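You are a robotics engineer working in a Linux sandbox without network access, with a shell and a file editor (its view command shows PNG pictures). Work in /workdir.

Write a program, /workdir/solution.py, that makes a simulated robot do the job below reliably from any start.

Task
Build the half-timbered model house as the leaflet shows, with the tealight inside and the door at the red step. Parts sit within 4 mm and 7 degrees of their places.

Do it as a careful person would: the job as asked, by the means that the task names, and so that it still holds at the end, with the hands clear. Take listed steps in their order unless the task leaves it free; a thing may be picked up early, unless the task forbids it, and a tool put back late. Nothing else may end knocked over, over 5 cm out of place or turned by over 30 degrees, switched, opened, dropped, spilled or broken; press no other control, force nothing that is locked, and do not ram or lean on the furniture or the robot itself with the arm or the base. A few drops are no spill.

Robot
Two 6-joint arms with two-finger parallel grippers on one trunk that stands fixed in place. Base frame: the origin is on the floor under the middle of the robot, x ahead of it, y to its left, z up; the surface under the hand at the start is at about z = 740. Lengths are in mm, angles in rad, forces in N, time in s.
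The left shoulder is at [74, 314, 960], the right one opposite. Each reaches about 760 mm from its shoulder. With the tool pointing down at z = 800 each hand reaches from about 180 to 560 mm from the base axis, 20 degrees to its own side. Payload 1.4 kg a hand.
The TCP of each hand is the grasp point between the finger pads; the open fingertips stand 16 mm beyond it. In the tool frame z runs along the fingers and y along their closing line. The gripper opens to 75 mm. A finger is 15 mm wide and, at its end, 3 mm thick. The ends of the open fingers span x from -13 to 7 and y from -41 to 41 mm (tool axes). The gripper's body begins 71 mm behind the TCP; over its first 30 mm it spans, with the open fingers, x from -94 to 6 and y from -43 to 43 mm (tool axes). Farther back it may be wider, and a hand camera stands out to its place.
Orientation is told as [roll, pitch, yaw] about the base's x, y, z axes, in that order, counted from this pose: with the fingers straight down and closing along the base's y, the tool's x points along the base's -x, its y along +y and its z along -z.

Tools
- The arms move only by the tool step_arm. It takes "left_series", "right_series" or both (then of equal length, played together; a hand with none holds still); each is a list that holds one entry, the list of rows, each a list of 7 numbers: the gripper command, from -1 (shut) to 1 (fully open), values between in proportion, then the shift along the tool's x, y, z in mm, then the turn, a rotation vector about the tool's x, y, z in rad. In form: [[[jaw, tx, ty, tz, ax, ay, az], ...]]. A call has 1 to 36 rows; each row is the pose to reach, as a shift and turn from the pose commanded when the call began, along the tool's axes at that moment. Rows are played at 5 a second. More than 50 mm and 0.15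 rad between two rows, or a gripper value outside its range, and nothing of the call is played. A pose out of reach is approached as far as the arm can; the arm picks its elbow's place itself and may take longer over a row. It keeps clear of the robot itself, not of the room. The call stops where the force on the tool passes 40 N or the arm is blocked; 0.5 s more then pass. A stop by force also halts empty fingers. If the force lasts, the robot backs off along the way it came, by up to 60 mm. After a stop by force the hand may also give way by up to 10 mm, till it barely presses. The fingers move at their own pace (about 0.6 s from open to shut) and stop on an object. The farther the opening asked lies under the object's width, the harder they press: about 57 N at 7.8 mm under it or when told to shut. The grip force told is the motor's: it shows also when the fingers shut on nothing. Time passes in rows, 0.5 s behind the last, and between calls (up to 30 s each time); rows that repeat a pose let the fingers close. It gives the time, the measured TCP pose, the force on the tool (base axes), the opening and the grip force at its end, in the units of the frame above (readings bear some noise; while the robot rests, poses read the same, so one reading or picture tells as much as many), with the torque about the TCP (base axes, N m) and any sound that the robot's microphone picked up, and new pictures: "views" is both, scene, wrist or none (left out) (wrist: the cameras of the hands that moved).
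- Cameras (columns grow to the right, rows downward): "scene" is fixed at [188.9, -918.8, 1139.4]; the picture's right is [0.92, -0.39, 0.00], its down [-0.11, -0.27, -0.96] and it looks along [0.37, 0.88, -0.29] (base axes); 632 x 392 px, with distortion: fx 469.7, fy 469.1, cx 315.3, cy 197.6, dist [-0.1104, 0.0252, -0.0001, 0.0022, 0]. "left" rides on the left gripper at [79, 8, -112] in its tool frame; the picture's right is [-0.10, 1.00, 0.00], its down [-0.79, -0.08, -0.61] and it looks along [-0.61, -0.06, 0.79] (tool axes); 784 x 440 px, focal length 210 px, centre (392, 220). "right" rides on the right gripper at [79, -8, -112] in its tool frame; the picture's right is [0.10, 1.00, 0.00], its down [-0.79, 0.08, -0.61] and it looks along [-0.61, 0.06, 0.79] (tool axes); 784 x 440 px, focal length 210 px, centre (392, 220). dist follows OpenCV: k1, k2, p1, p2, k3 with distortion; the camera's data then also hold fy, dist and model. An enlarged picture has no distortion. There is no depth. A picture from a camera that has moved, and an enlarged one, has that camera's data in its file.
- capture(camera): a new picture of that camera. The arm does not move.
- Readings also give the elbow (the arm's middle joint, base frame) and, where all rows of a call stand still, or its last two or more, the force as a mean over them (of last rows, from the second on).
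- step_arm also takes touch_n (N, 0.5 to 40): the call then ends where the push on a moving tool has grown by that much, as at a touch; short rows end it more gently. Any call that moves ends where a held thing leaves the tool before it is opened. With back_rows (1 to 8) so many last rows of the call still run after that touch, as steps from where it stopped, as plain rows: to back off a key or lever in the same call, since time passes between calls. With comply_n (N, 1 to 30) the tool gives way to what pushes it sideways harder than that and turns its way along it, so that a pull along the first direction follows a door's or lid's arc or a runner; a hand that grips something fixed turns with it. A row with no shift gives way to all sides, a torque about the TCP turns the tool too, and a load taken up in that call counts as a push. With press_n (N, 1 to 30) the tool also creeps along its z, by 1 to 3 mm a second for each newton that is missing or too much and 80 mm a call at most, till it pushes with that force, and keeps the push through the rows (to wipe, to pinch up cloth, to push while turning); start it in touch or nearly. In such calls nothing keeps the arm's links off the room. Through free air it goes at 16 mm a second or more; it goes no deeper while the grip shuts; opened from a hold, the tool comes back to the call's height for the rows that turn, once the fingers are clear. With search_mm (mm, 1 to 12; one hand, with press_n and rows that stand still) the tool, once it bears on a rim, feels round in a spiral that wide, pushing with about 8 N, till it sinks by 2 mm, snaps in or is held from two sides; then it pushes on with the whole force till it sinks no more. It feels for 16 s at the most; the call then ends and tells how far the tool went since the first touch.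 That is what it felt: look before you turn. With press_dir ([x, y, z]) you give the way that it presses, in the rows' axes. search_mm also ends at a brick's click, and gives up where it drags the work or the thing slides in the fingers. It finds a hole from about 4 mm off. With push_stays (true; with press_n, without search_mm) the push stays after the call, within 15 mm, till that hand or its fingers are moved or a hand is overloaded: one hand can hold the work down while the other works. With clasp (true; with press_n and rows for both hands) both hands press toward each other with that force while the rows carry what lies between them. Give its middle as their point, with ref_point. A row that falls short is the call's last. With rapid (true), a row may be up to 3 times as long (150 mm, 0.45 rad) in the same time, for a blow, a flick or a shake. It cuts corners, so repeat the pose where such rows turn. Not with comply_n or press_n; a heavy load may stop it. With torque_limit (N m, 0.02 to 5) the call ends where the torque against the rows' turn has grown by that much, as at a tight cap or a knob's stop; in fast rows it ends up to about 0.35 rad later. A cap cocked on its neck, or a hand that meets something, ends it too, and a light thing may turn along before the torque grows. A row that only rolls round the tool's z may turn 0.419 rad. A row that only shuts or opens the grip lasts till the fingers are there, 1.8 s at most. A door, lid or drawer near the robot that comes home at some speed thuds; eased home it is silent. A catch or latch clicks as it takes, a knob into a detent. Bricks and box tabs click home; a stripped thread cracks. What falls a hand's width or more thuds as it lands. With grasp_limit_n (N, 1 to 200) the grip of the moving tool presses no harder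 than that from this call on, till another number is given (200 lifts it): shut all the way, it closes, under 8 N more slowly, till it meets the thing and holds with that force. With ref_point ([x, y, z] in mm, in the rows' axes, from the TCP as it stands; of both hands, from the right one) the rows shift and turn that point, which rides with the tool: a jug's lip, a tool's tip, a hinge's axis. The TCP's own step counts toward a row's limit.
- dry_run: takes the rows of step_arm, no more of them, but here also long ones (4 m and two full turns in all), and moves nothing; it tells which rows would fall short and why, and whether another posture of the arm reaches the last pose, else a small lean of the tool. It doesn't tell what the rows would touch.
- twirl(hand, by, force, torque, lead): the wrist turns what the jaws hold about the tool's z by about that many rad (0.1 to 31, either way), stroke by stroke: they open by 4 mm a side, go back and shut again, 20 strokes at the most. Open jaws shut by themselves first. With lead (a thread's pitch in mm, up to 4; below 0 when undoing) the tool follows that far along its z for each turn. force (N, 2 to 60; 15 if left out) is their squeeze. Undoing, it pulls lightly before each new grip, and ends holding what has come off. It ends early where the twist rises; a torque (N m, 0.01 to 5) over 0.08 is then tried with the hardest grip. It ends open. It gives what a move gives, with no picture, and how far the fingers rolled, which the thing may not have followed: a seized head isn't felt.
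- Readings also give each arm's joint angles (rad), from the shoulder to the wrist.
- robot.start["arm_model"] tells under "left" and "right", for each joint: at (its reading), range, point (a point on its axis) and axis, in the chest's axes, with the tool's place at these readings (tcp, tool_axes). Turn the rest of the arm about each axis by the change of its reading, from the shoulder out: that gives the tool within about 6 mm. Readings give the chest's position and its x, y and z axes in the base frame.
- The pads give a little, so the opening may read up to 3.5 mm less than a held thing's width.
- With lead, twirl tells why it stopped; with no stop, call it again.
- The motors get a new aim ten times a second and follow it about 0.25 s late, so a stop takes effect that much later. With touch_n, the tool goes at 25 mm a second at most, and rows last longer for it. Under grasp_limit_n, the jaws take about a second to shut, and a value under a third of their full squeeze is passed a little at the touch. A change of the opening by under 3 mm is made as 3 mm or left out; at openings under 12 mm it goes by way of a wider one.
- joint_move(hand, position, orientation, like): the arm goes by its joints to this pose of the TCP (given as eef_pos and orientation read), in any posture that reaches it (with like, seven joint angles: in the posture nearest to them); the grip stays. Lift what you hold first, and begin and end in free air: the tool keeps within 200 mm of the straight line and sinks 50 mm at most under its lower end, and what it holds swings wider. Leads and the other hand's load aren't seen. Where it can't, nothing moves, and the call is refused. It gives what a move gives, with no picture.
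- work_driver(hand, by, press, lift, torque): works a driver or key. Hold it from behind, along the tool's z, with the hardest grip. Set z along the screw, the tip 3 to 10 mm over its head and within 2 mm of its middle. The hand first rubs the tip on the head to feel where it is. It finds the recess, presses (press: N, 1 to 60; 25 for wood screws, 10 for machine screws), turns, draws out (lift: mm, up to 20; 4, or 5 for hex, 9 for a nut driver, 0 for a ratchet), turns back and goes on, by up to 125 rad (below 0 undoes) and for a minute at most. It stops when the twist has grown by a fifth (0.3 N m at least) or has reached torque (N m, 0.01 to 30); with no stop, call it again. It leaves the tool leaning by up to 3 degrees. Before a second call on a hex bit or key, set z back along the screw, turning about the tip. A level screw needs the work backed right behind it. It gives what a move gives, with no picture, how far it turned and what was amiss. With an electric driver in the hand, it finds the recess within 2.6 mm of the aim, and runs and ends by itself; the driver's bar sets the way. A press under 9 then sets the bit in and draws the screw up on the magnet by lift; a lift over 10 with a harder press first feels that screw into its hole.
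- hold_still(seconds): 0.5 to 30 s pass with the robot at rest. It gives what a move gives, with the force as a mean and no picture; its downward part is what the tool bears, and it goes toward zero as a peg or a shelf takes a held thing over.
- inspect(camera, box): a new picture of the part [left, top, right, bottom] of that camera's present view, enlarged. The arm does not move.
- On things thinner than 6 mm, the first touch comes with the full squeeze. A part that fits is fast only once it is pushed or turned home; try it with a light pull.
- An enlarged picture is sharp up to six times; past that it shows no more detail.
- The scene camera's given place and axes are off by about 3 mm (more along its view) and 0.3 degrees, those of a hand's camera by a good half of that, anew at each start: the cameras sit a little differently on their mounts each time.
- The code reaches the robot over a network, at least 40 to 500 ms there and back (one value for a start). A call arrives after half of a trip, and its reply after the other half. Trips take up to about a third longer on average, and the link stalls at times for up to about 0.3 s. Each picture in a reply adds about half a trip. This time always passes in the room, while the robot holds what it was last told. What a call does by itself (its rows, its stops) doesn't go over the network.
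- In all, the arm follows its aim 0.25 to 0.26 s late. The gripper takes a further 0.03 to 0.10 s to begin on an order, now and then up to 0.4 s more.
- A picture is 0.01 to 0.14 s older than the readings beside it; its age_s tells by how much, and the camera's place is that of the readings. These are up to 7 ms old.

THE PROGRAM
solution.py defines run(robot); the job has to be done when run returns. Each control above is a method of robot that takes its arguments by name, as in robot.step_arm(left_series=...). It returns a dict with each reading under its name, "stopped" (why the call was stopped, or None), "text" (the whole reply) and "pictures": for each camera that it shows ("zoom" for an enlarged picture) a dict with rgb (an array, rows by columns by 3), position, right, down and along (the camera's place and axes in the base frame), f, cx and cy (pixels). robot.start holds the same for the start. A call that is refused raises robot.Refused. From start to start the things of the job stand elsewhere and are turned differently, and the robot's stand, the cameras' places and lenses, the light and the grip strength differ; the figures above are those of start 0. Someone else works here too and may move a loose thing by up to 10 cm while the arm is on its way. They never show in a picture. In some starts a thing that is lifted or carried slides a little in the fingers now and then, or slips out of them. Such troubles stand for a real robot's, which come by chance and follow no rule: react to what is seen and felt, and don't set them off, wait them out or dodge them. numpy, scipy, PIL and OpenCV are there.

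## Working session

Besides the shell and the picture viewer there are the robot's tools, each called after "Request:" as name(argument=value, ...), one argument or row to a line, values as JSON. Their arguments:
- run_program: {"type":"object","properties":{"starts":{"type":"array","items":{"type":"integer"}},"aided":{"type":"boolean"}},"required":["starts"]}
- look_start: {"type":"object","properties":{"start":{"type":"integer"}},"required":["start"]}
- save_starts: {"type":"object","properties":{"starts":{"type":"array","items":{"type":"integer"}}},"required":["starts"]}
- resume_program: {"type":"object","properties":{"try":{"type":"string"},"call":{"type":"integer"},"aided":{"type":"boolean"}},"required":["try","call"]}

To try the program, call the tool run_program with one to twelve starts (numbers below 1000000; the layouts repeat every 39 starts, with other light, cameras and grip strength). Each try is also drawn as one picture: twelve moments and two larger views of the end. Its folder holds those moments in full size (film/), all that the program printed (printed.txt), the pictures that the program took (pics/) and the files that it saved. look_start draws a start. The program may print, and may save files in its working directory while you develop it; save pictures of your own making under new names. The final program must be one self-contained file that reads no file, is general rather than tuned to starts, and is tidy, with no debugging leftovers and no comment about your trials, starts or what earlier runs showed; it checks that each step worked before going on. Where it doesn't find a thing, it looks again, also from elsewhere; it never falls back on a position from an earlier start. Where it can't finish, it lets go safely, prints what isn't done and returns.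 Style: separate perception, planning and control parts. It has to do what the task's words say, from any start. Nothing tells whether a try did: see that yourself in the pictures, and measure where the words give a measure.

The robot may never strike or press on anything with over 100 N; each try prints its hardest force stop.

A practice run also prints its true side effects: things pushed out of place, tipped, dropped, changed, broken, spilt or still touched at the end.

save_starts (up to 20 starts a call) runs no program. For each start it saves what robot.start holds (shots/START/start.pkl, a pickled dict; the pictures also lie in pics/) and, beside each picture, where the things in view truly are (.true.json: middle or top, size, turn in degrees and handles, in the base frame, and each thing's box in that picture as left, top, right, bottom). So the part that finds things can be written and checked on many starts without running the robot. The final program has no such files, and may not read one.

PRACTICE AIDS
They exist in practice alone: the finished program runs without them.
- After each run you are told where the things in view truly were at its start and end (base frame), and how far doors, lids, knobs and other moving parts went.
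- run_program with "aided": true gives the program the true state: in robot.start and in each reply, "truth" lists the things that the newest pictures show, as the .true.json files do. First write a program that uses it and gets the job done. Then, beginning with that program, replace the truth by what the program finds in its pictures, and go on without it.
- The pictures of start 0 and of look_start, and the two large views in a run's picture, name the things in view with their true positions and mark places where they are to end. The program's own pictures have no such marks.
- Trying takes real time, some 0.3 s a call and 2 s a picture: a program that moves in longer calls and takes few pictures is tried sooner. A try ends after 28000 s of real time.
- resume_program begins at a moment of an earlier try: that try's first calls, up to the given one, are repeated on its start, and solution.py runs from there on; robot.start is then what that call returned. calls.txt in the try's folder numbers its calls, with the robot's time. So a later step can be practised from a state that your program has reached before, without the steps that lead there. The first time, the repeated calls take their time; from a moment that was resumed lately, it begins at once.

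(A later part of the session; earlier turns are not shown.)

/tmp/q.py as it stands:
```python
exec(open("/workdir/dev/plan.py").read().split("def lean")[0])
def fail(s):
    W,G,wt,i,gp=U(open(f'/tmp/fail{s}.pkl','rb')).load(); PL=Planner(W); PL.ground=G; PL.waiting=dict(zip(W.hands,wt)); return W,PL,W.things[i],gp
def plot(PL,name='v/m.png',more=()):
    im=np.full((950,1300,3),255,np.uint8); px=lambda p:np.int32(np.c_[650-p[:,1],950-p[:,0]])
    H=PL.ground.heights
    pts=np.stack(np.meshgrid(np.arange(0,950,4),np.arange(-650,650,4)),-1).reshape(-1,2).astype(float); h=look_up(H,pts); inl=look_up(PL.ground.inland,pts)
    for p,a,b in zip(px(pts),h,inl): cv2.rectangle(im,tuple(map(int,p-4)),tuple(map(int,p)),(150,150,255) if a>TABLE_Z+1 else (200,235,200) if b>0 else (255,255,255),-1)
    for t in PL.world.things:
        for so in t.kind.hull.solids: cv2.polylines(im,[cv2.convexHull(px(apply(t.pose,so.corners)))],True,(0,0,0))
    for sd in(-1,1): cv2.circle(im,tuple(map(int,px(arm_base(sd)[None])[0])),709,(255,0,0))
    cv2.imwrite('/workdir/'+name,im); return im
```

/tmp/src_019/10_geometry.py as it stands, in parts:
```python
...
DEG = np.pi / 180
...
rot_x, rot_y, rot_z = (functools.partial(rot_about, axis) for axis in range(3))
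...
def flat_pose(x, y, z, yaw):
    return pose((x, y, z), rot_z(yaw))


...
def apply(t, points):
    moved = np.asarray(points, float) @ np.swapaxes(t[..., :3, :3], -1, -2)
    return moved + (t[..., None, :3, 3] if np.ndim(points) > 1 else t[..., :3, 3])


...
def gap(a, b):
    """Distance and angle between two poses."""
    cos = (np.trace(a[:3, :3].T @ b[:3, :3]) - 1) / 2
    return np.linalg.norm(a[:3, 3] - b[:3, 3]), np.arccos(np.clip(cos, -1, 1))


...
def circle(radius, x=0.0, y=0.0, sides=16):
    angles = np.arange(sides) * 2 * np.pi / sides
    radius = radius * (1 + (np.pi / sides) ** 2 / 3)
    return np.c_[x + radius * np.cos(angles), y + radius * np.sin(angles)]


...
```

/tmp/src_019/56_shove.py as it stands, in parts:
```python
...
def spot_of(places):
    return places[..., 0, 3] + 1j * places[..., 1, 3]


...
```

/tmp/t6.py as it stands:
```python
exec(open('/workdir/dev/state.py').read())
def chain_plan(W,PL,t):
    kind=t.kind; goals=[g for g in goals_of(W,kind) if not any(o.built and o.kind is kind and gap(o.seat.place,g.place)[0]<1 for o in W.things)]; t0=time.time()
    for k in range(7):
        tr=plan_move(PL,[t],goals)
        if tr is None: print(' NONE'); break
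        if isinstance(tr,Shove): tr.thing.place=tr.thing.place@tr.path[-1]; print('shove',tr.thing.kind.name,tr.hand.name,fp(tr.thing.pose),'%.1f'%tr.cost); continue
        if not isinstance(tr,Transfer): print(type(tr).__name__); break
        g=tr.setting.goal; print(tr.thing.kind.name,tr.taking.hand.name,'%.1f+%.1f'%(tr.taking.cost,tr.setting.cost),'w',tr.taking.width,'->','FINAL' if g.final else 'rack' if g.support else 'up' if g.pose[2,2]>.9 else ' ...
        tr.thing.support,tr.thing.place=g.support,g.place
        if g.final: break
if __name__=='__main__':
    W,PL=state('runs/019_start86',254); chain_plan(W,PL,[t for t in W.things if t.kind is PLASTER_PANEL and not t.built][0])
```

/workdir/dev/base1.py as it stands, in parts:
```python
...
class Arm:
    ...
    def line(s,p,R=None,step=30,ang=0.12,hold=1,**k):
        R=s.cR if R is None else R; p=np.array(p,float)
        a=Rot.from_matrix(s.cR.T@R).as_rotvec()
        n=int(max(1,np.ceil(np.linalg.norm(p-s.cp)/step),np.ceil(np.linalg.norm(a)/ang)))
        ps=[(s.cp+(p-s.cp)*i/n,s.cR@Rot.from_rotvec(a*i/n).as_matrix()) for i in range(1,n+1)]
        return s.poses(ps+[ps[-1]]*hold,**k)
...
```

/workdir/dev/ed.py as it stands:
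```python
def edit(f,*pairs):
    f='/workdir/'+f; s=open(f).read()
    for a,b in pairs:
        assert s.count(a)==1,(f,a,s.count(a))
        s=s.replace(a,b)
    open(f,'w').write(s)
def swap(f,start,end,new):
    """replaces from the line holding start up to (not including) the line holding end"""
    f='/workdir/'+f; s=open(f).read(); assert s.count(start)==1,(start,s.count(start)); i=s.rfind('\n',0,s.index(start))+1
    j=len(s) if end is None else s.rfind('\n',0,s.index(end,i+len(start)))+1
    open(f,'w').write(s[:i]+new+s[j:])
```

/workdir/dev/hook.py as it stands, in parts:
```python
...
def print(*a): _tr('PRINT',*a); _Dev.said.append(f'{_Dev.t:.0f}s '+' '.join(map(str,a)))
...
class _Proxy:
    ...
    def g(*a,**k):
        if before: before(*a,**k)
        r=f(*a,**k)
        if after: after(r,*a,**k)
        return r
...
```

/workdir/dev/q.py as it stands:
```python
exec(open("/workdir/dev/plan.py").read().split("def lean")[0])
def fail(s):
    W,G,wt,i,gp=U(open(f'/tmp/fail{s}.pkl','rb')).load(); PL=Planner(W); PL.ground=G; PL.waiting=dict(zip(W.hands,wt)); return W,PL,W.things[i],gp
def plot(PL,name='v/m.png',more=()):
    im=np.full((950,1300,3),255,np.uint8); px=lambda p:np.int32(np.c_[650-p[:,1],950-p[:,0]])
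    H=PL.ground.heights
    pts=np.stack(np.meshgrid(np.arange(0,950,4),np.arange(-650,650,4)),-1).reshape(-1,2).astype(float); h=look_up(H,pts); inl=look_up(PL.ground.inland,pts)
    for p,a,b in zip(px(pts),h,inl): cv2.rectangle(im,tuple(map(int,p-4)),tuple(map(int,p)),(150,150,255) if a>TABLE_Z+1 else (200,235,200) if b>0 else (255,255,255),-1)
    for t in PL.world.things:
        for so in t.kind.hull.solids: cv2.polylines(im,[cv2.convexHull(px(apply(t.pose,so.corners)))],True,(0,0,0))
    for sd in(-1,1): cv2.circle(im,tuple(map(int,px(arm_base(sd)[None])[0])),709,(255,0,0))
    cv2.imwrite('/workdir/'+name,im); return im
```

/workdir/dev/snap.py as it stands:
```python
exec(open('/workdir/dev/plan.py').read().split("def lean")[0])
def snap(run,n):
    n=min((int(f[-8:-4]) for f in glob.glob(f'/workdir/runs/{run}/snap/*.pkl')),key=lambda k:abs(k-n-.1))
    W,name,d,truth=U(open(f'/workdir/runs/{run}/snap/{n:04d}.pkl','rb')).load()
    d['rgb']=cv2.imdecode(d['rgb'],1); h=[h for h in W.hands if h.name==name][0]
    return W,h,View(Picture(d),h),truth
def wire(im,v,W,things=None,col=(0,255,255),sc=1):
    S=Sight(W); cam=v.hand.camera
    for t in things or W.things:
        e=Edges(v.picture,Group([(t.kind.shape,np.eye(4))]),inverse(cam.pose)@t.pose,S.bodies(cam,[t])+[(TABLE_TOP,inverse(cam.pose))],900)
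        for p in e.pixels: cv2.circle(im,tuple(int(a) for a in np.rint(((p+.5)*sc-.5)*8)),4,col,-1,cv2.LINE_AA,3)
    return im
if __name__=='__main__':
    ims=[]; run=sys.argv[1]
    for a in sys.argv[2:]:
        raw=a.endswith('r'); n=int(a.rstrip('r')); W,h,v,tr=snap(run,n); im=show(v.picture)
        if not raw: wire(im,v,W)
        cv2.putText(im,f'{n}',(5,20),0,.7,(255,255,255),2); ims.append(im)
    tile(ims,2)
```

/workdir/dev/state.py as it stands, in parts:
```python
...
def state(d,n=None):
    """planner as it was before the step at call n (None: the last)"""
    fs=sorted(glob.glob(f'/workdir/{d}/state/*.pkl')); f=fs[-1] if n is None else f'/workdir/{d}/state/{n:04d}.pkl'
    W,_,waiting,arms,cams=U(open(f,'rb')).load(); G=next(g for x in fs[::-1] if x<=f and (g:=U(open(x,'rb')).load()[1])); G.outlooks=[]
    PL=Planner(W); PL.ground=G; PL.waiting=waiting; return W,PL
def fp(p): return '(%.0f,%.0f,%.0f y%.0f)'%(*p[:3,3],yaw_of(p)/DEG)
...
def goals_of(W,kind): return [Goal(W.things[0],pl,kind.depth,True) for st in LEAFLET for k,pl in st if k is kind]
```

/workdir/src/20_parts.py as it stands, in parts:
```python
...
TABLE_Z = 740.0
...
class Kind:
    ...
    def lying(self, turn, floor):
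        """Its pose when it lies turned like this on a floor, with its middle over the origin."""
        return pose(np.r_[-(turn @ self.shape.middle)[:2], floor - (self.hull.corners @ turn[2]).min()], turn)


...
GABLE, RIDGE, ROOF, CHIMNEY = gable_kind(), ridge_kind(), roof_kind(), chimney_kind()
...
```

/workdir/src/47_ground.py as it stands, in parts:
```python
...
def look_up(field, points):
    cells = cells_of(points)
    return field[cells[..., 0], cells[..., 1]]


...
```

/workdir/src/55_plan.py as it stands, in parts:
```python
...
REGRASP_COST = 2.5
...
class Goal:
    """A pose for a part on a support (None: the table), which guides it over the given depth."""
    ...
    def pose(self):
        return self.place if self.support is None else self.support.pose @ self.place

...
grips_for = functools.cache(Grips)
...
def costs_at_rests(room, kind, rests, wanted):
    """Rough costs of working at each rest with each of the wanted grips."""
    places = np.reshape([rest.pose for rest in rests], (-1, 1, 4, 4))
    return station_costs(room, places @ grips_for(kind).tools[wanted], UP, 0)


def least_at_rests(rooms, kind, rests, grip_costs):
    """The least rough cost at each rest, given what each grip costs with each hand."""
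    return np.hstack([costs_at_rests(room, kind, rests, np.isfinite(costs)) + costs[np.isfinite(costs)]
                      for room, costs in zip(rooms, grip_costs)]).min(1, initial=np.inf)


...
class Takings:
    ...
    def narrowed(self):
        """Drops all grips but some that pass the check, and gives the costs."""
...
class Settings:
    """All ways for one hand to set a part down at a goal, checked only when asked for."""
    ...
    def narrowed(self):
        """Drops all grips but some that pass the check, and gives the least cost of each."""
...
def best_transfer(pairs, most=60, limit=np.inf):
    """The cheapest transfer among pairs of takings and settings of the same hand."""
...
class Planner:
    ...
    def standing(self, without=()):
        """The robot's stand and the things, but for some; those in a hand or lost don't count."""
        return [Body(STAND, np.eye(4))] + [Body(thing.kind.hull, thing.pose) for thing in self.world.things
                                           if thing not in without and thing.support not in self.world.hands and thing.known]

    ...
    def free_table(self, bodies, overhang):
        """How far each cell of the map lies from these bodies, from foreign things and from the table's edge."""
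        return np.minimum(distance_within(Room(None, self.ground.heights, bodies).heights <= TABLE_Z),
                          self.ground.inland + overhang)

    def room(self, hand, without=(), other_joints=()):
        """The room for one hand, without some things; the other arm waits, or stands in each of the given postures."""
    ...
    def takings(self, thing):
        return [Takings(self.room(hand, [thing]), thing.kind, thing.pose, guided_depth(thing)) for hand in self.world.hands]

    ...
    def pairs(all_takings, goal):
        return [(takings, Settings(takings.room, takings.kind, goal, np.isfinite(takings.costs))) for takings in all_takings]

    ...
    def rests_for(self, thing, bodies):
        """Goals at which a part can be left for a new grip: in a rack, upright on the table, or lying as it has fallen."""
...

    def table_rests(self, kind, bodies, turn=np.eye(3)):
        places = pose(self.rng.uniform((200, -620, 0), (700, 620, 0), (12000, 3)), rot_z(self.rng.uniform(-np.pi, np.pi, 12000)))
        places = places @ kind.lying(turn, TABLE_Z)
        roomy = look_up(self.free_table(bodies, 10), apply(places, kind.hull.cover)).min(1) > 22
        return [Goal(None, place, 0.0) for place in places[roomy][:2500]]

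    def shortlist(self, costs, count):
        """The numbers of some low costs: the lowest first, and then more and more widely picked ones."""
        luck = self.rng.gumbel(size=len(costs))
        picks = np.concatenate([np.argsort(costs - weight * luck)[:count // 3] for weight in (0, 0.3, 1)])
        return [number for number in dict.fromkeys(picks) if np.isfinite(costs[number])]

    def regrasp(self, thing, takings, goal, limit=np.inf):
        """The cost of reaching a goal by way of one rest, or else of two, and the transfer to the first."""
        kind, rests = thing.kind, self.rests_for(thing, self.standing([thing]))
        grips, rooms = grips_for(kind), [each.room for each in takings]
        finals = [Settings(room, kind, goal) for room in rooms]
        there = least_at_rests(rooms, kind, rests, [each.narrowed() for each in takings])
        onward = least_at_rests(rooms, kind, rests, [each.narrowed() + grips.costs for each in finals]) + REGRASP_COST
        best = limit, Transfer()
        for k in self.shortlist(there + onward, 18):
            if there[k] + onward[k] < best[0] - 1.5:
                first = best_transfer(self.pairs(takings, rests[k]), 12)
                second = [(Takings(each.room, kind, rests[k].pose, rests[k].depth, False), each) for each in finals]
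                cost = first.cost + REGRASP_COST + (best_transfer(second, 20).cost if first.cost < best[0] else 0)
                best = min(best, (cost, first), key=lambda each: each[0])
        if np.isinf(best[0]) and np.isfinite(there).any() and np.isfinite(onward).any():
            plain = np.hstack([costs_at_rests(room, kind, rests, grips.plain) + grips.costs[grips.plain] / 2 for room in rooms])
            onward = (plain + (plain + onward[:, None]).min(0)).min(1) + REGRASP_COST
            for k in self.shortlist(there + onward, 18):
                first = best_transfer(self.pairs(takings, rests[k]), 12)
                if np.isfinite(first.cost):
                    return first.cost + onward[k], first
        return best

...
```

View /workdir/v/m.png

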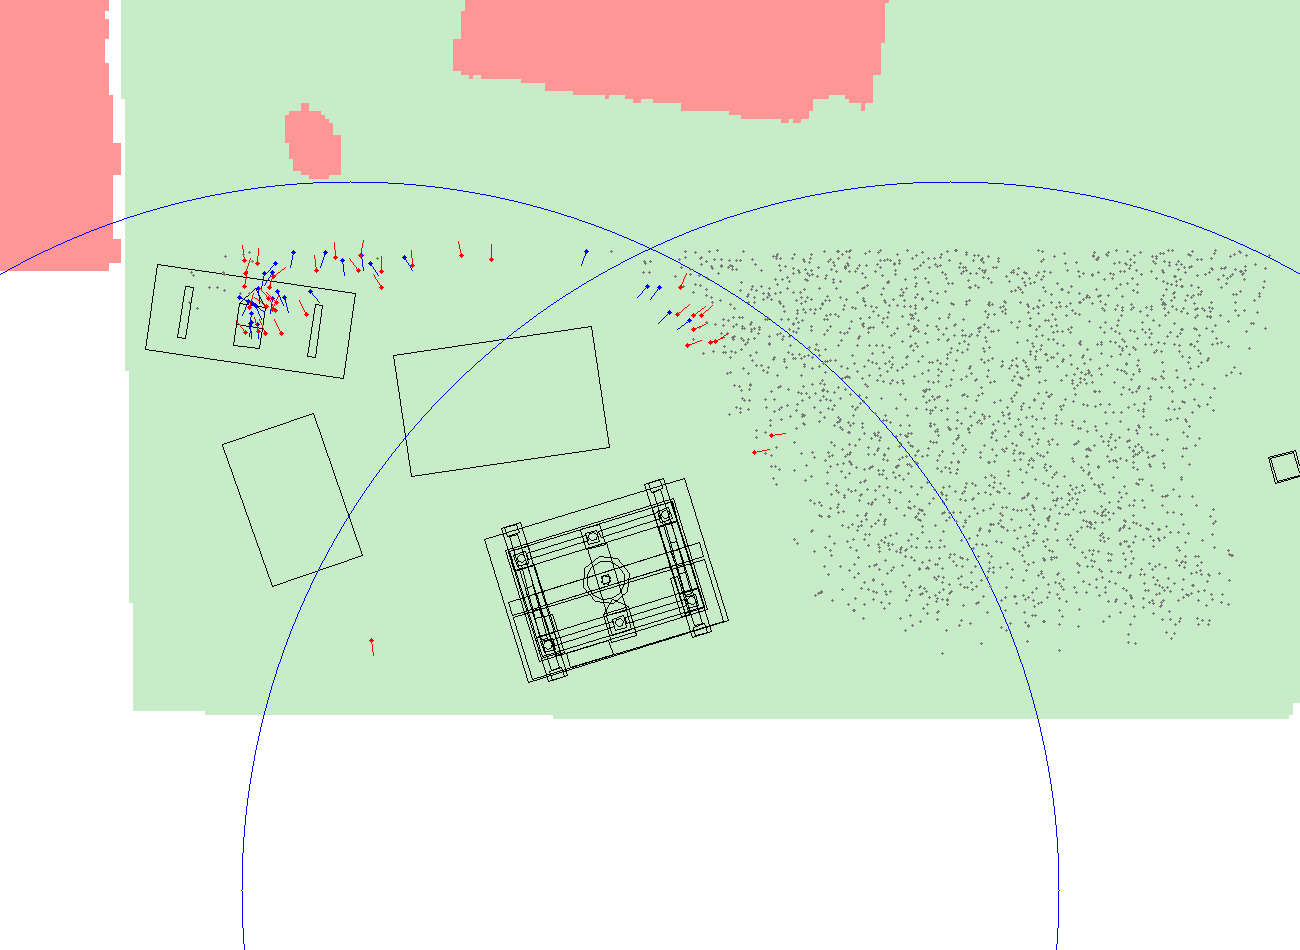

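```bash
cd /workdir && cat > /tmp/e1.py <<'EOF'
exec(open('dev/ed.py').read())
swap('src/55_plan.py','    def table_rests(self','    def shortlist(self','''    def table_rests(self, kind, bodies, turn=np.eye(3)):
        """Free spots on the table, with as many in a narrow nook as in a like patch of open room."""
        free, count = self.free_table(bodies, 10), 80000
        places = pose(self.rng.uniform((200, -620, 0), (720, 620, 0), (count, 3)), rot_z(self.rng.uniform(-np.pi, np.pi, count)))
        places = places @ kind.lying(turn, TABLE_Z)
        places = places[look_up(free, apply(places, kind.hull.solids[0].corners)).min(1) > 22]
        _, patches, crowds = np.unique(np.round(spot_of(places) / 50), return_inverse=True, return_counts=True)
        places = places[np.argsort(self.rng.random(len(places)) * crowds[patches])[:3000]]
        return [Goal(None, place, 0.0) for place in places[look_up(free, apply(places, kind.hull.cover)).min(1) > 22]]

''')
edit('src/55_plan.py',
('by way of one rest, or else of two, and','by way of one rest, or else of a few, and'),
('''                cost = first.cost + REGRASP_COST + (best_transfer(second, 20).cost if first.cost < best[0] else 0)
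                best = min(best, (cost, first), key=lambda each: each[0])
''','''                if first.cost < best[0]:
                    onward[k] = REGRASP_COST + best_transfer(second, 20).cost
                    best = min(best, (first.cost + onward[k], first), key=lambda each: each[0])
'''),
('''            plain = np.hstack([costs_at_rests(room, kind, rests, grips.plain) + grips.costs[grips.plain] / 2 for room in rooms])
            onward = (plain + (plain + onward[:, None]).min(0)).min(1) + REGRASP_COST
''','''            links = np.hstack([costs_at_rests(room, kind, rests, grips.usual) + grips.costs[grips.usual] / 2 for room in rooms])
            for _ in range(3):
                onward = (links + (links + onward[:, None]).min(0)).min(1) + REGRASP_COST
                if np.isfinite(there + onward).sum() > 5:
                    break
'''))
EOF
python /tmp/e1.py; cat dev/ed.py; grep -n "def spot_of" -A2 src/*.py; cat > /tmp/t9.py <<'EOF'
exec(open('/tmp/t6.py').read().split("if __name__")[0])
for n in (714,677,613):
  for seed in (0,1):
    W,PL=state('runs/019_start59',n); PL.rng=np.random.default_rng(seed); print('--',n)
    chain_plan(W,PL,[t for t in W.things if t.kind is ROOF and not t.built][0])
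EOF
./build.sh dev/hook.py; python /tmp/t9.py | tail -n 60
```

```text
def edit(f,*pairs):
    f='/workdir/'+f; s=open(f).read()
    for a,b in pairs:
        assert s.count(a)==1,(f,a,s.count(a))
        s=s.replace(a,b)
    open(f,'w').write(s)
def swap(f,start,end,new):
    """replaces from the line holding start up to (not including) the line holding end"""
    f='/workdir/'+f; s=open(f).read(); assert s.count(start)==1,(start,s.count(start)); i=s.rfind('\n',0,s.index(start))+1
    j=len(s) if end is None else s.rfind('\n',0,s.index(end,i+len(start)))+1
    open(f,'w').write(s[:i]+new+s[j:])
src/56_shove.py:32:def spot_of(places):
src/56_shove.py-33-    return places[..., 0, 3] + 1j * places[..., 1, 3]
src/56_shove.py-34-
-- 714
roof half left 0.8+0.1 w 26.2 -> up (648,400,745 y-83) 1s
roof half left 0.8+0.1 w 26.2 -> up (617,393,745 y-84) 2s
 NONE
-- 714
 NONE
-- 677
roof half left 0.9+0.1 w 26.2 -> up (624,392,745 y-83) 1s
roof half left 0.7+0.9 w 26.2 -> up (321,281,745 y-70) 2s
 NONE
-- 677
 NONE
-- 613
shove roof half left (692,240,745 y-95) 17.9
shove roof half left (680,323,745 y-91) 15.7
roof half left 1.2+0.3 w 26.2 -> up (642,430,745 y-22) 21s
roof half left 2.3+0.1 w 26.2 -> up (298,306,745 y96) 22s
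 NONE
-- 613
shove roof half left (692,240,745 y-95) 17.9
roof half left 1.2+0.9 w 26.2 -> up (649,427,745 y-21) 10s
shove roof half left (633,388,745 y-47) 2.7
roof half left 5.2+0.1 w 26.2 -> up (301,280,745 y95) 13s
 NONE
```

```bash
cd /workdir && cat > /tmp/t8.py <<'EOF'
exec(open('/workdir/dev/state.py').read())
exec(open('dev/q.py').read().split("def fail")[1].split("\n",2)[2])
W,PL=state('runs/019_start59',714)
t=[t for t in W.things if t.kind is ROOF and not t.built][0]
goals=[g for g in goals_of(W,ROOF) if not any(o.built and o.kind is ROOF and gap(o.seat.place,g.place)[0]<1 for o in W.things)]
for pl in (t.place,flat_pose(298,306,745,96*DEG),flat_pose(321,281,745,-70*DEG)):
    t.place=pl
    kind=ROOF; takings=PL.takings(t); goal=goals[0]
    rests=PL.rests_for(t,PL.standing([t])); grips=grips_for(kind); rooms=[e.room for e in takings]
    finals=[Settings(room,kind,goal) for room in rooms]
    tn=[e.narrowed() for e in takings]; fn=[e.narrowed()+grips.costs for e in finals]
    print([np.flatnonzero(np.isfinite(x)) for x in tn])
    there=least_at_rests(rooms,kind,rests,tn); onward=least_at_rests(rooms,kind,rests,fn)
    print(len(rests),np.isfinite(there).sum(),np.isfinite(onward).sum(),np.isfinite(there+onward).sum())
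    M=np.hstack([costs_at_rests(room, kind, rests, grips.usual) + grips.costs[grips.usual] / 2 for room in rooms]); on=onward
    for k in range(4):
        on=(M+(M+on[:,None]).min(0)).min(1)+REGRASP_COST; print(k,np.isfinite(on).sum(),np.isfinite(on+there).sum(),(on+there).min())
        for j in np.argsort(on+there)[:4]:
            if np.isfinite((on+there)[j]): print('    ',fp(rests[j].pose),best_transfer(PL.pairs(takings,rests[j]),12).cost)
    if pl[0,3]>600:
      im=plot(PL)
      for r,a,b in zip(rests,there,onward):
        p=r.pose; c=(int(650-p[1,3]),int(950-p[0,3])); d=(int(650-p[1,3]-15*p[1,1]),int(950-p[0,3]-15*p[0,1]))
        col=(0,0,255) if np.isfinite(a) else (255,0,0) if np.isfinite(b) else None
        if col: cv2.line(im,c,d,col); cv2.circle(im,c,2,col,-1)
        else: cv2.circle(im,c,1,(120,120,120),-1)
      cv2.imwrite('v/m.png',im)
EOF
python /tmp/t8.py | tail -n 62
```

```text
[array([ 12,  54,  55,  66,  68,  69,  70, 108, 109, 110, 111, 112]), array([], dtype=int64)]
2236 91 93 0
0 1384 3 7.855687859468242
     (533,-93,745 y-163) inf
     (536,-105,745 y-169) inf
     (523,-113,745 y-175) inf
1 1752 60 9.405662175452449
     (536,-105,745 y-169) inf
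     (533,-93,745 y-163) inf
     (523,-113,745 y-175) inf
     (648,400,745 y-83) 0.9025932678265506
2 1774 82 11.895874385941045
     (536,-105,745 y-169) inf
     (533,-93,745 y-163) inf
     (648,400,745 y-83) 0.9025932678265506
     (611,387,745 y-78) 0.9026495027753222
3 1774 82 14.395874385941045
     (536,-105,745 y-169) inf
     (533,-93,745 y-163) inf
     (648,400,745 y-83) 0.9025932678265506
     (611,387,745 y-78) 0.9026495027753222
[array([ 9, 10, 11, 12, 51, 52, 53, 54, 55, 94, 95, 96]), array([], dtype=int64)]
2211 3 86 0
0 89 2 5.474749701222075
     (305,288,745 y97) 0.21
     (305,304,745 y100) 0.21
1 90 3 7.974749701222075
     (305,304,745 y100) 0.21
     (305,288,745 y97) 0.21
     (292,324,745 y88) 0.21008053906730073
2 90 3 10.474749701222075
     (305,304,745 y100) 0.21
     (305,288,745 y97) 0.21
     (292,324,745 y88) 0.21008053906730073
3 90 3 12.974749701222075
     (305,304,745 y100) 0.21
     (305,288,745 y97) 0.21
     (292,324,745 y88) 0.21008053906730073
[array([ 29,  30,  31,  32,  33,  72,  73,  74,  75,  76, 115, 116]), array([], dtype=int64)]
2261 9 101 1
0 99 5 6.17181611605907
     (299,336,745 y-84) 0.21030924227099929
     (299,310,745 y-85) 0.211590675253084
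     (298,303,745 y-86) 0.21293297374743736
     (296,373,745 y-91) 0.21
1 1489 5 8.67181611605907
     (296,373,745 y-91) 0.21
     (299,336,745 y-84) 0.21030924227099929
     (299,310,745 y-85) 0.211590675253084
     (298,303,745 y-86) 0.21293297374743736
2 1708 5 11.17181611605907
     (296,373,745 y-91) 0.21
     (299,336,745 y-84) 0.21030924227099929
     (299,310,745 y-85) 0.211590675253084
     (298,303,745 y-86) 0.21293297374743736
3 1708 5 13.67181611605907
     (296,373,745 y-91) 0.21
     (299,336,745 y-84) 0.21030924227099929
     (299,310,745 y-85) 0.211590675253084
     (298,303,745 y-86) 0.21293297374743736
```

View /workdir/v/m.png

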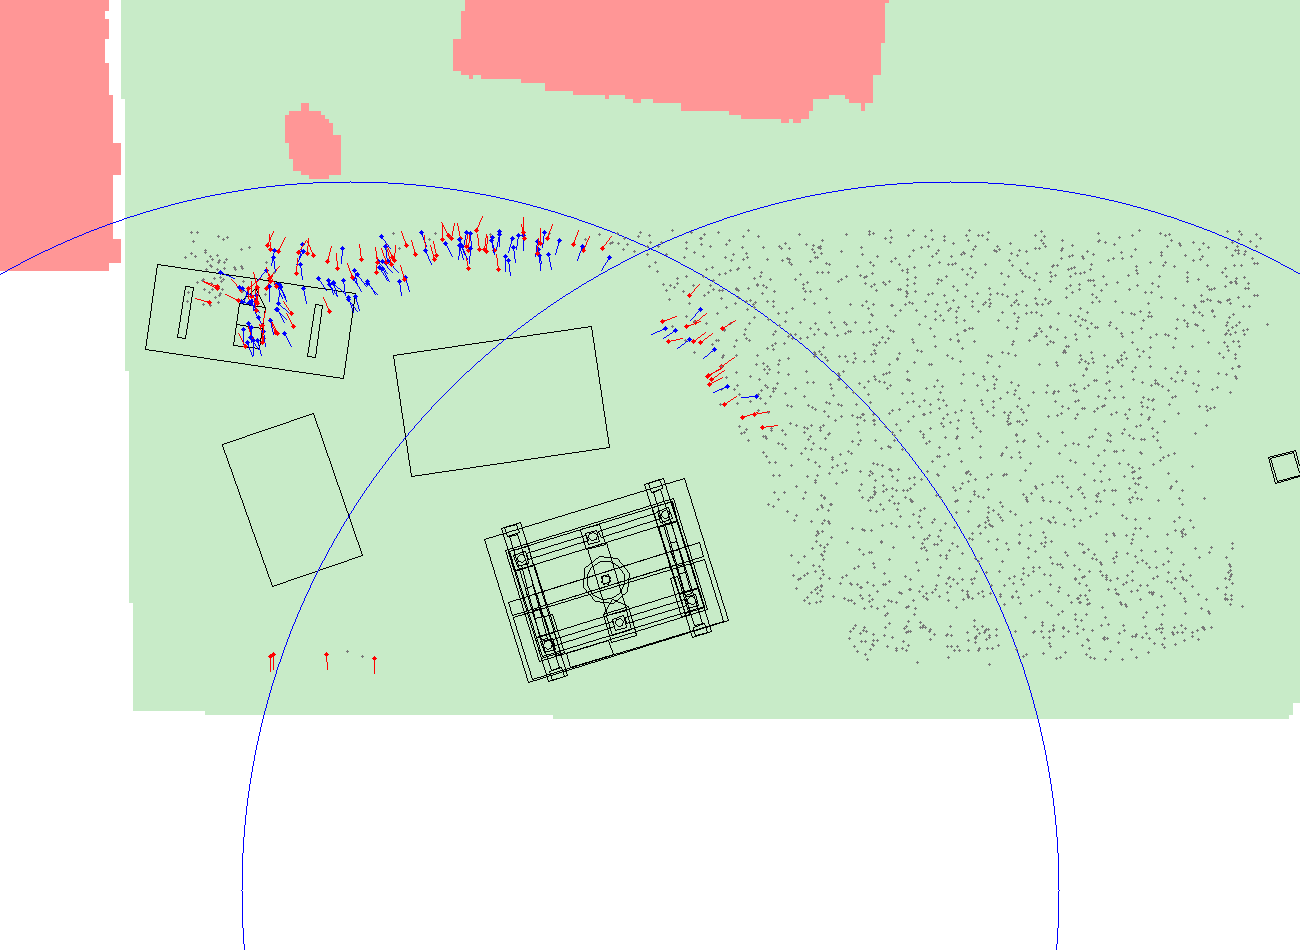

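```bash
cd /workdir && for d in runs/017_start* runs/018_start* runs/019_start*; do grep -E "TAKE|SET|PRINT|FOUND" $d/trace.txt | grep -A2 -E "slack (15|30|45)" | grep -v '^--' | cut -c1-125 | sed "s#^#${d#runs/} #"; done | tail -n 120
```

```text
017_start18 1147.1 c636 TAKE roof half left (693,457,745 y55) cost 4.1 lean 50 slack 15 grip [0.0 -4.7 19.0] cpu 165
017_start18 1161.9 c643 SET roof half (418,135,898 y120) cost 0.3 lean 5 
017_start18 1188.9 c660 TAKE chimney right (659,-236,740 y-60) cost 0.7 lean 40 slack 0 grip [0.0 0.0 31.0] cpu 173
017_start28  907.6 c521 TAKE gable right (599,-471,740 y148) cost 3.3 lean 40 slack 15 grip [0.0 0.0 50.0] cpu 133
017_start28  924.8 c529 SET gable (369,-3,858 y112) cost 0.2 lean 40 
017_start28  949.1 c544 TAKE ridge beam right (508,-483,746 y62) cost 0.5 lean 30 slack 0 grip [0.0 0.0 12.0] cpu 140
017_start35  381.9 c222 TAKE corner post left (424,418,751 y-88) cost 4.3 lean 30 slack 15 grip [0.0 0.0 68.0] cpu 55
017_start35  395.8 c229 SET corner post (437,-18,764 y82) cost 0.2 lean 31 
017_start35  466.7 c271 PRINT Setback: the corner post doesn't go into its place.
017_start35 1062.0 c610 TAKE gable right (586,-486,740 y-10) cost 3.4 lean 40 slack 15 grip [0.0 0.0 50.0] cpu 142
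017_start35 1078.0 c618 SET gable (294,43,858 y172) cost 0.2 lean 40 
017_start35 1107.8 c636 TAKE ridge beam right (634,21,746 y-116) cost 2.2 lean 50 slack 0 grip [0.0 0.0 17.0] cpu 148
017_start35 1228.8 c700 TAKE roof half left (687,309,745 y153) cost 4.2 lean 50 slack 15 grip [0.0 -4.7 19.0] cpu 174
017_start35 1243.2 c707 SET roof half (375,73,899 y172) cost 0.7 lean 5 
017_start35 1298.9 c740 FOUND chimney (788,-321,740 y63) up [0.0 -0.0 1.0]
017_start38 1174.8 c622 TAKE gable right (699,-217,740 y159) cost 4.1 lean 60 slack 15 grip [0.0 0.0 50.0] cpu 147
017_start38 1194.6 c630 SET gable (461,-25,740 y114) cost 0.2 lean 60 REST
017_start38 1208.8 c637 TAKE gable left (459,-25,740 y114) cost 0.3 lean 20 slack 0 grip [0.0 0.0 50.0] cpu 149
018_start45  860.5 c468 TAKE gable right (731,-414,740 y151) cost 6.0 lean 65 slack 30 grip [0.0 0.0 50.0] cpu 116
018_start45  880.0 c476 SET gable (337,2,858 y103) cost 0.4 lean 64 
018_start45  904.8 c490 TAKE ridge beam right (548,-56,746 y-87) cost 0.6 lean 30 slack 0 grip [0.0 0.0 12.0] cpu 122
018_start48  755.1 c450 TAKE gable right (721,-102,740 y179) cost 6.3 lean 60 slack 45 grip [0.0 0.0 50.0] cpu 116
018_start48  773.2 c459 SET gable (467,125,857 y177) cost 0.3 lean 60 
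018_start48  799.8 c477 TAKE ridge beam left (691,116,746 y121) cost 2.9 lean 55 slack 0 grip [0.0 0.0 17.0] cpu 124
018_start50 1647.2 c861 TAKE ridge beam left (673,-6,744 y-78) cost 6.8 lean 50 slack 15 grip [-50.0 0.0 17.0] cpu 251
018_start50 1668.5 c870 SET ridge beam (325,51,924 y-69) cost 0.2 lean 49 
018_start50 1672.0 c873 PRINT Setback: the ridge beam has shifted in the fingers.
018_start51 1420.3 c720 TAKE roof half left (639,321,745 y-97) cost 6.1 lean 20 slack 45 grip [0.0 -4.7 16.5] cpu 202
018_start51 1444.1 c730 PRINT Setback: the roof half isn't where it was.
018_start51 1444.1 c732 FOUND roof half (597,299,745 y-115) up [-0.0 -0.0 1.0]
019_start43 1111.0 c586 TAKE gable right (704,-358,740 y178) cost 7.0 lean 55 slack 45 grip [0.0 0.0 50.0] cpu 263
019_start43 1132.0 c594 SET gable (312,-17,858 y-91) cost 0.4 lean 55 
019_start43 1161.5 c611 TAKE ridge beam left (614,-36,746 y-73) cost 2.8 lean 45 slack 0 grip [-30.0 0.0 15.0] cpu 273
019_start52  891.9 c454 TAKE gable right (673,-307,740 y16) cost 4.4 lean 40 slack 15 grip [0.0 0.0 50.0] cpu 144
019_start52  912.1 c462 SET gable (431,14,856 y-165) cost 0.5 lean 40 
019_start52  946.6 c479 TAKE ridge beam right (582,32,746 y-141) cost 3.2 lean 40 slack 15 grip [0.0 0.0 12.0] cpu 152
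019_start52  967.7 c488 SET ridge beam (359,-5,923 y-165) cost 0.2 lean 40 
019_start52 1004.0 c507 TAKE roof half right (573,-209,745 y-88) cost 0.3 lean 10 slack 0 grip [0.0 -4.7 16.5] cpu 162
019_start59 1319.2 c677 TAKE roof half left (626,346,746 y-40) cost 3.5 lean 20 slack 15 grip [0.0 -4.7 16.5] cpu 301
019_start59 1340.8 c679 PRINT Setback: the roof half isn't where it was.
019_start59 1340.8 c681 FOUND roof half (656,372,745 y-40) up [-0.0 0.0 1.0]
019_start65 2657.6 c1296TAKE roof half left (718,306,745 y-172) cost 8.5 lean 50 slack 45 grip [0.0 -4.7 21.0] cpu 324
019_start65 2682.8 c1306PRINT Setback: the roof half isn't where it was.
019_start65 2682.8 c1308FOUND roof half (745,303,745 y-148) up [0.0 -0.0 1.0]
019_start65 2682.8 c1308TAKE roof half left (745,303,745 y-148) cost 6.4 lean 55 slack 30 grip [0.0 -4.7 19.0] cpu 327
019_start65 2695.7 c1315SET roof half (506,516,745 y3) cost 1.3 lean 55 REST
019_start65 2711.3 c1322TAKE roof half left (515,516,745 y3) cost 0.3 lean 0 slack 0 grip [0.0 -4.7 16.5] cpu 328
019_start70 1258.9 c680 TAKE ridge beam right (666,-49,746 y-97) cost 5.0 lean 50 slack 30 grip [0.0 0.0 12.0] cpu 245
019_start70 1277.4 c688 SET ridge beam (342,-41,924 y-180) cost 0.3 lean 50 
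019_start70 1307.1 c705 TAKE roof half left (665,269,745 y-112) cost 1.0 lean 30 slack 0 grip [0.0 -4.7 19.0] cpu 255
019_start74  990.2 c449 TAKE gable right (585,-487,740 y-11) cost 3.4 lean 40 slack 15 grip [0.0 0.0 50.0] cpu 137
019_start74 1014.4 c458 SET gable (288,40,858 y174) cost 0.2 lean 40 
019_start74 1050.2 c474 TAKE ridge beam right (635,19,746 y-116) cost 2.2 lean 50 slack 0 grip [0.0 0.0 17.0] cpu 145
019_start74 1168.8 c525 TAKE roof half left (729,300,745 y-174) cost 9.0 lean 55 slack 45 grip [0.0 -4.7 19.0] cpu 167
019_start74 1194.6 c534 PRINT Setback: the roof half isn't where it was.
019_start74 1194.6 c536 FOUND roof half (750,301,745 y-170) up [0.0 -0.0 1.0]
019_start74 1253.8 c566 TAKE roof half left (764,283,745 y-151) cost 8.6 lean 55 slack 45 grip [0.0 -4.7 19.0] cpu 174
019_start74 1270.9 c573 SET roof half (661,131,745 y-87) cost 0.7 lean 56 REST
019_start74 1274.0 c575 PRINT Setback: the roof half has shifted in the fingers.
019_start80  896.1 c499 TAKE gable right (739,-427,740 y173) cost 10.6 lean 65 slack 45 grip [0.0 20.0 48.0] cpu 164
019_start80  904.0 c501 PRINT Setback: the right arm can't reach that far.
019_start80  931.6 c517 TAKE gable right (759,-426,740 y-172) cost 7.9 lean 65 slack 45 grip [0.0 0.0 58.0] cpu 168
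019_start80  947.9 c525 SET gable (317,124,858 y-21) cost 0.1 lean 65 
019_start80  953.6 c528 PRINT Setback: the gable has shifted in the fingers.
019_start80  993.6 c551 TAKE ridge beam left (672,84,746 y86) cost 6.6 lean 55 slack 30 grip [0.0 0.0 17.0] cpu 185
019_start80 1009.2 c557 PRINT Setback: the ridge beam isn't where it was.
019_start80 1009.2 c559 FOUND ridge beam (673,85,746 y87) up [0.0 0.0 1.0]
019_start80 1009.2 c559 TAKE ridge beam left (673,85,746 y87) cost 6.5 lean 55 slack 30 grip [0.0 0.0 17.0] cpu 187
019_start80 1012.3 c561 PRINT Setback: the ridge beam isn't where it was.
019_start80 1012.3 c563 FOUND ridge beam (675,86,746 y-93) up [-0.0 0.0 1.0]
019_start80 1012.3 c563 TAKE ridge beam left (675,86,746 y-93) cost 6.6 lean 55 slack 30 grip [0.0 0.0 17.0] cpu 190
019_start80 1026.6 c571 SET ridge beam (388,98,923 y-21) cost 0.1 lean 55 
019_start80 1030.3 c573 PRINT Setback: the plinth isn't where it was.
019_start81 1112.1 c613 TAKE roof half left (706,320,745 y-157) cost 6.9 lean 45 slack 45 grip [0.0 -4.7 19.0] cpu 212
019_start81 1132.0 c621 SET roof half (479,481,745 y-64) cost 0.1 lean 46 REST
019_start81 1136.2 c623 PRINT Setback: the roof half has shifted in the fingers.
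019_start81 1239.1 c675 TAKE roof half left (523,-102,745 y12) cost 4.1 lean 50 slack 15 grip [0.0 -4.7 19.0] cpu 225
019_start81 1258.1 c684 SET roof half (378,54,900 y106) cost 0.3 lean 5 
019_start81 1289.2 c701 TAKE chimney right (671,-33,740 y75) cost 3.5 lean 50 slack 15 grip [0.0 0.0 31.0] cpu 236
019_start81 1307.7 c709 SET chimney (339,43,946 y106) cost 0.2 lean 50 
019_start81 1334.6 c724 PRINT The house is built.
019_start84 1003.4 c494 TAKE gable right (731,-415,740 y-29) cost 6.4 lean 65 slack 30 grip [0.0 0.0 50.0] cpu 161
019_start84 1022.8 c501 SET gable (309,111,858 y-76) cost 0.4 lean 65 
019_start84 1052.3 c516 TAKE ridge beam right (547,-57,746 y-87) cost 0.5 lean 30 slack 0 grip [0.0 0.0 12.0] cpu 169
019_start85 1063.7 c552 TAKE gable right (614,-362,740 y-170) cost 3.1 lean 30 slack 15 grip [0.0 0.0 50.0] cpu 179
019_start85 1088.1 c562 SET gable (414,-94,857 y0) cost 0.2 lean 30 
019_start85 1123.1 c581 TAKE ridge beam right (597,-105,746 y88) cost 1.6 lean 50 slack 0 grip [0.0 0.0 12.0] cpu 189
019_start85 1134.6 c586 TAKE ridge beam right (605,-105,746 y89) cost 3.3 lean 40 slack 15 grip [0.0 0.0 12.0] cpu 190
019_start85 1148.5 c594 SET ridge beam (340,-93,924 y0) cost 0.2 lean 40 
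019_start85 1173.0 c608 TAKE roof half right (529,-373,745 y-89) cost 0.1 lean 0 slack 0 grip [0.0 -4.7 16.5] cpu 198
```

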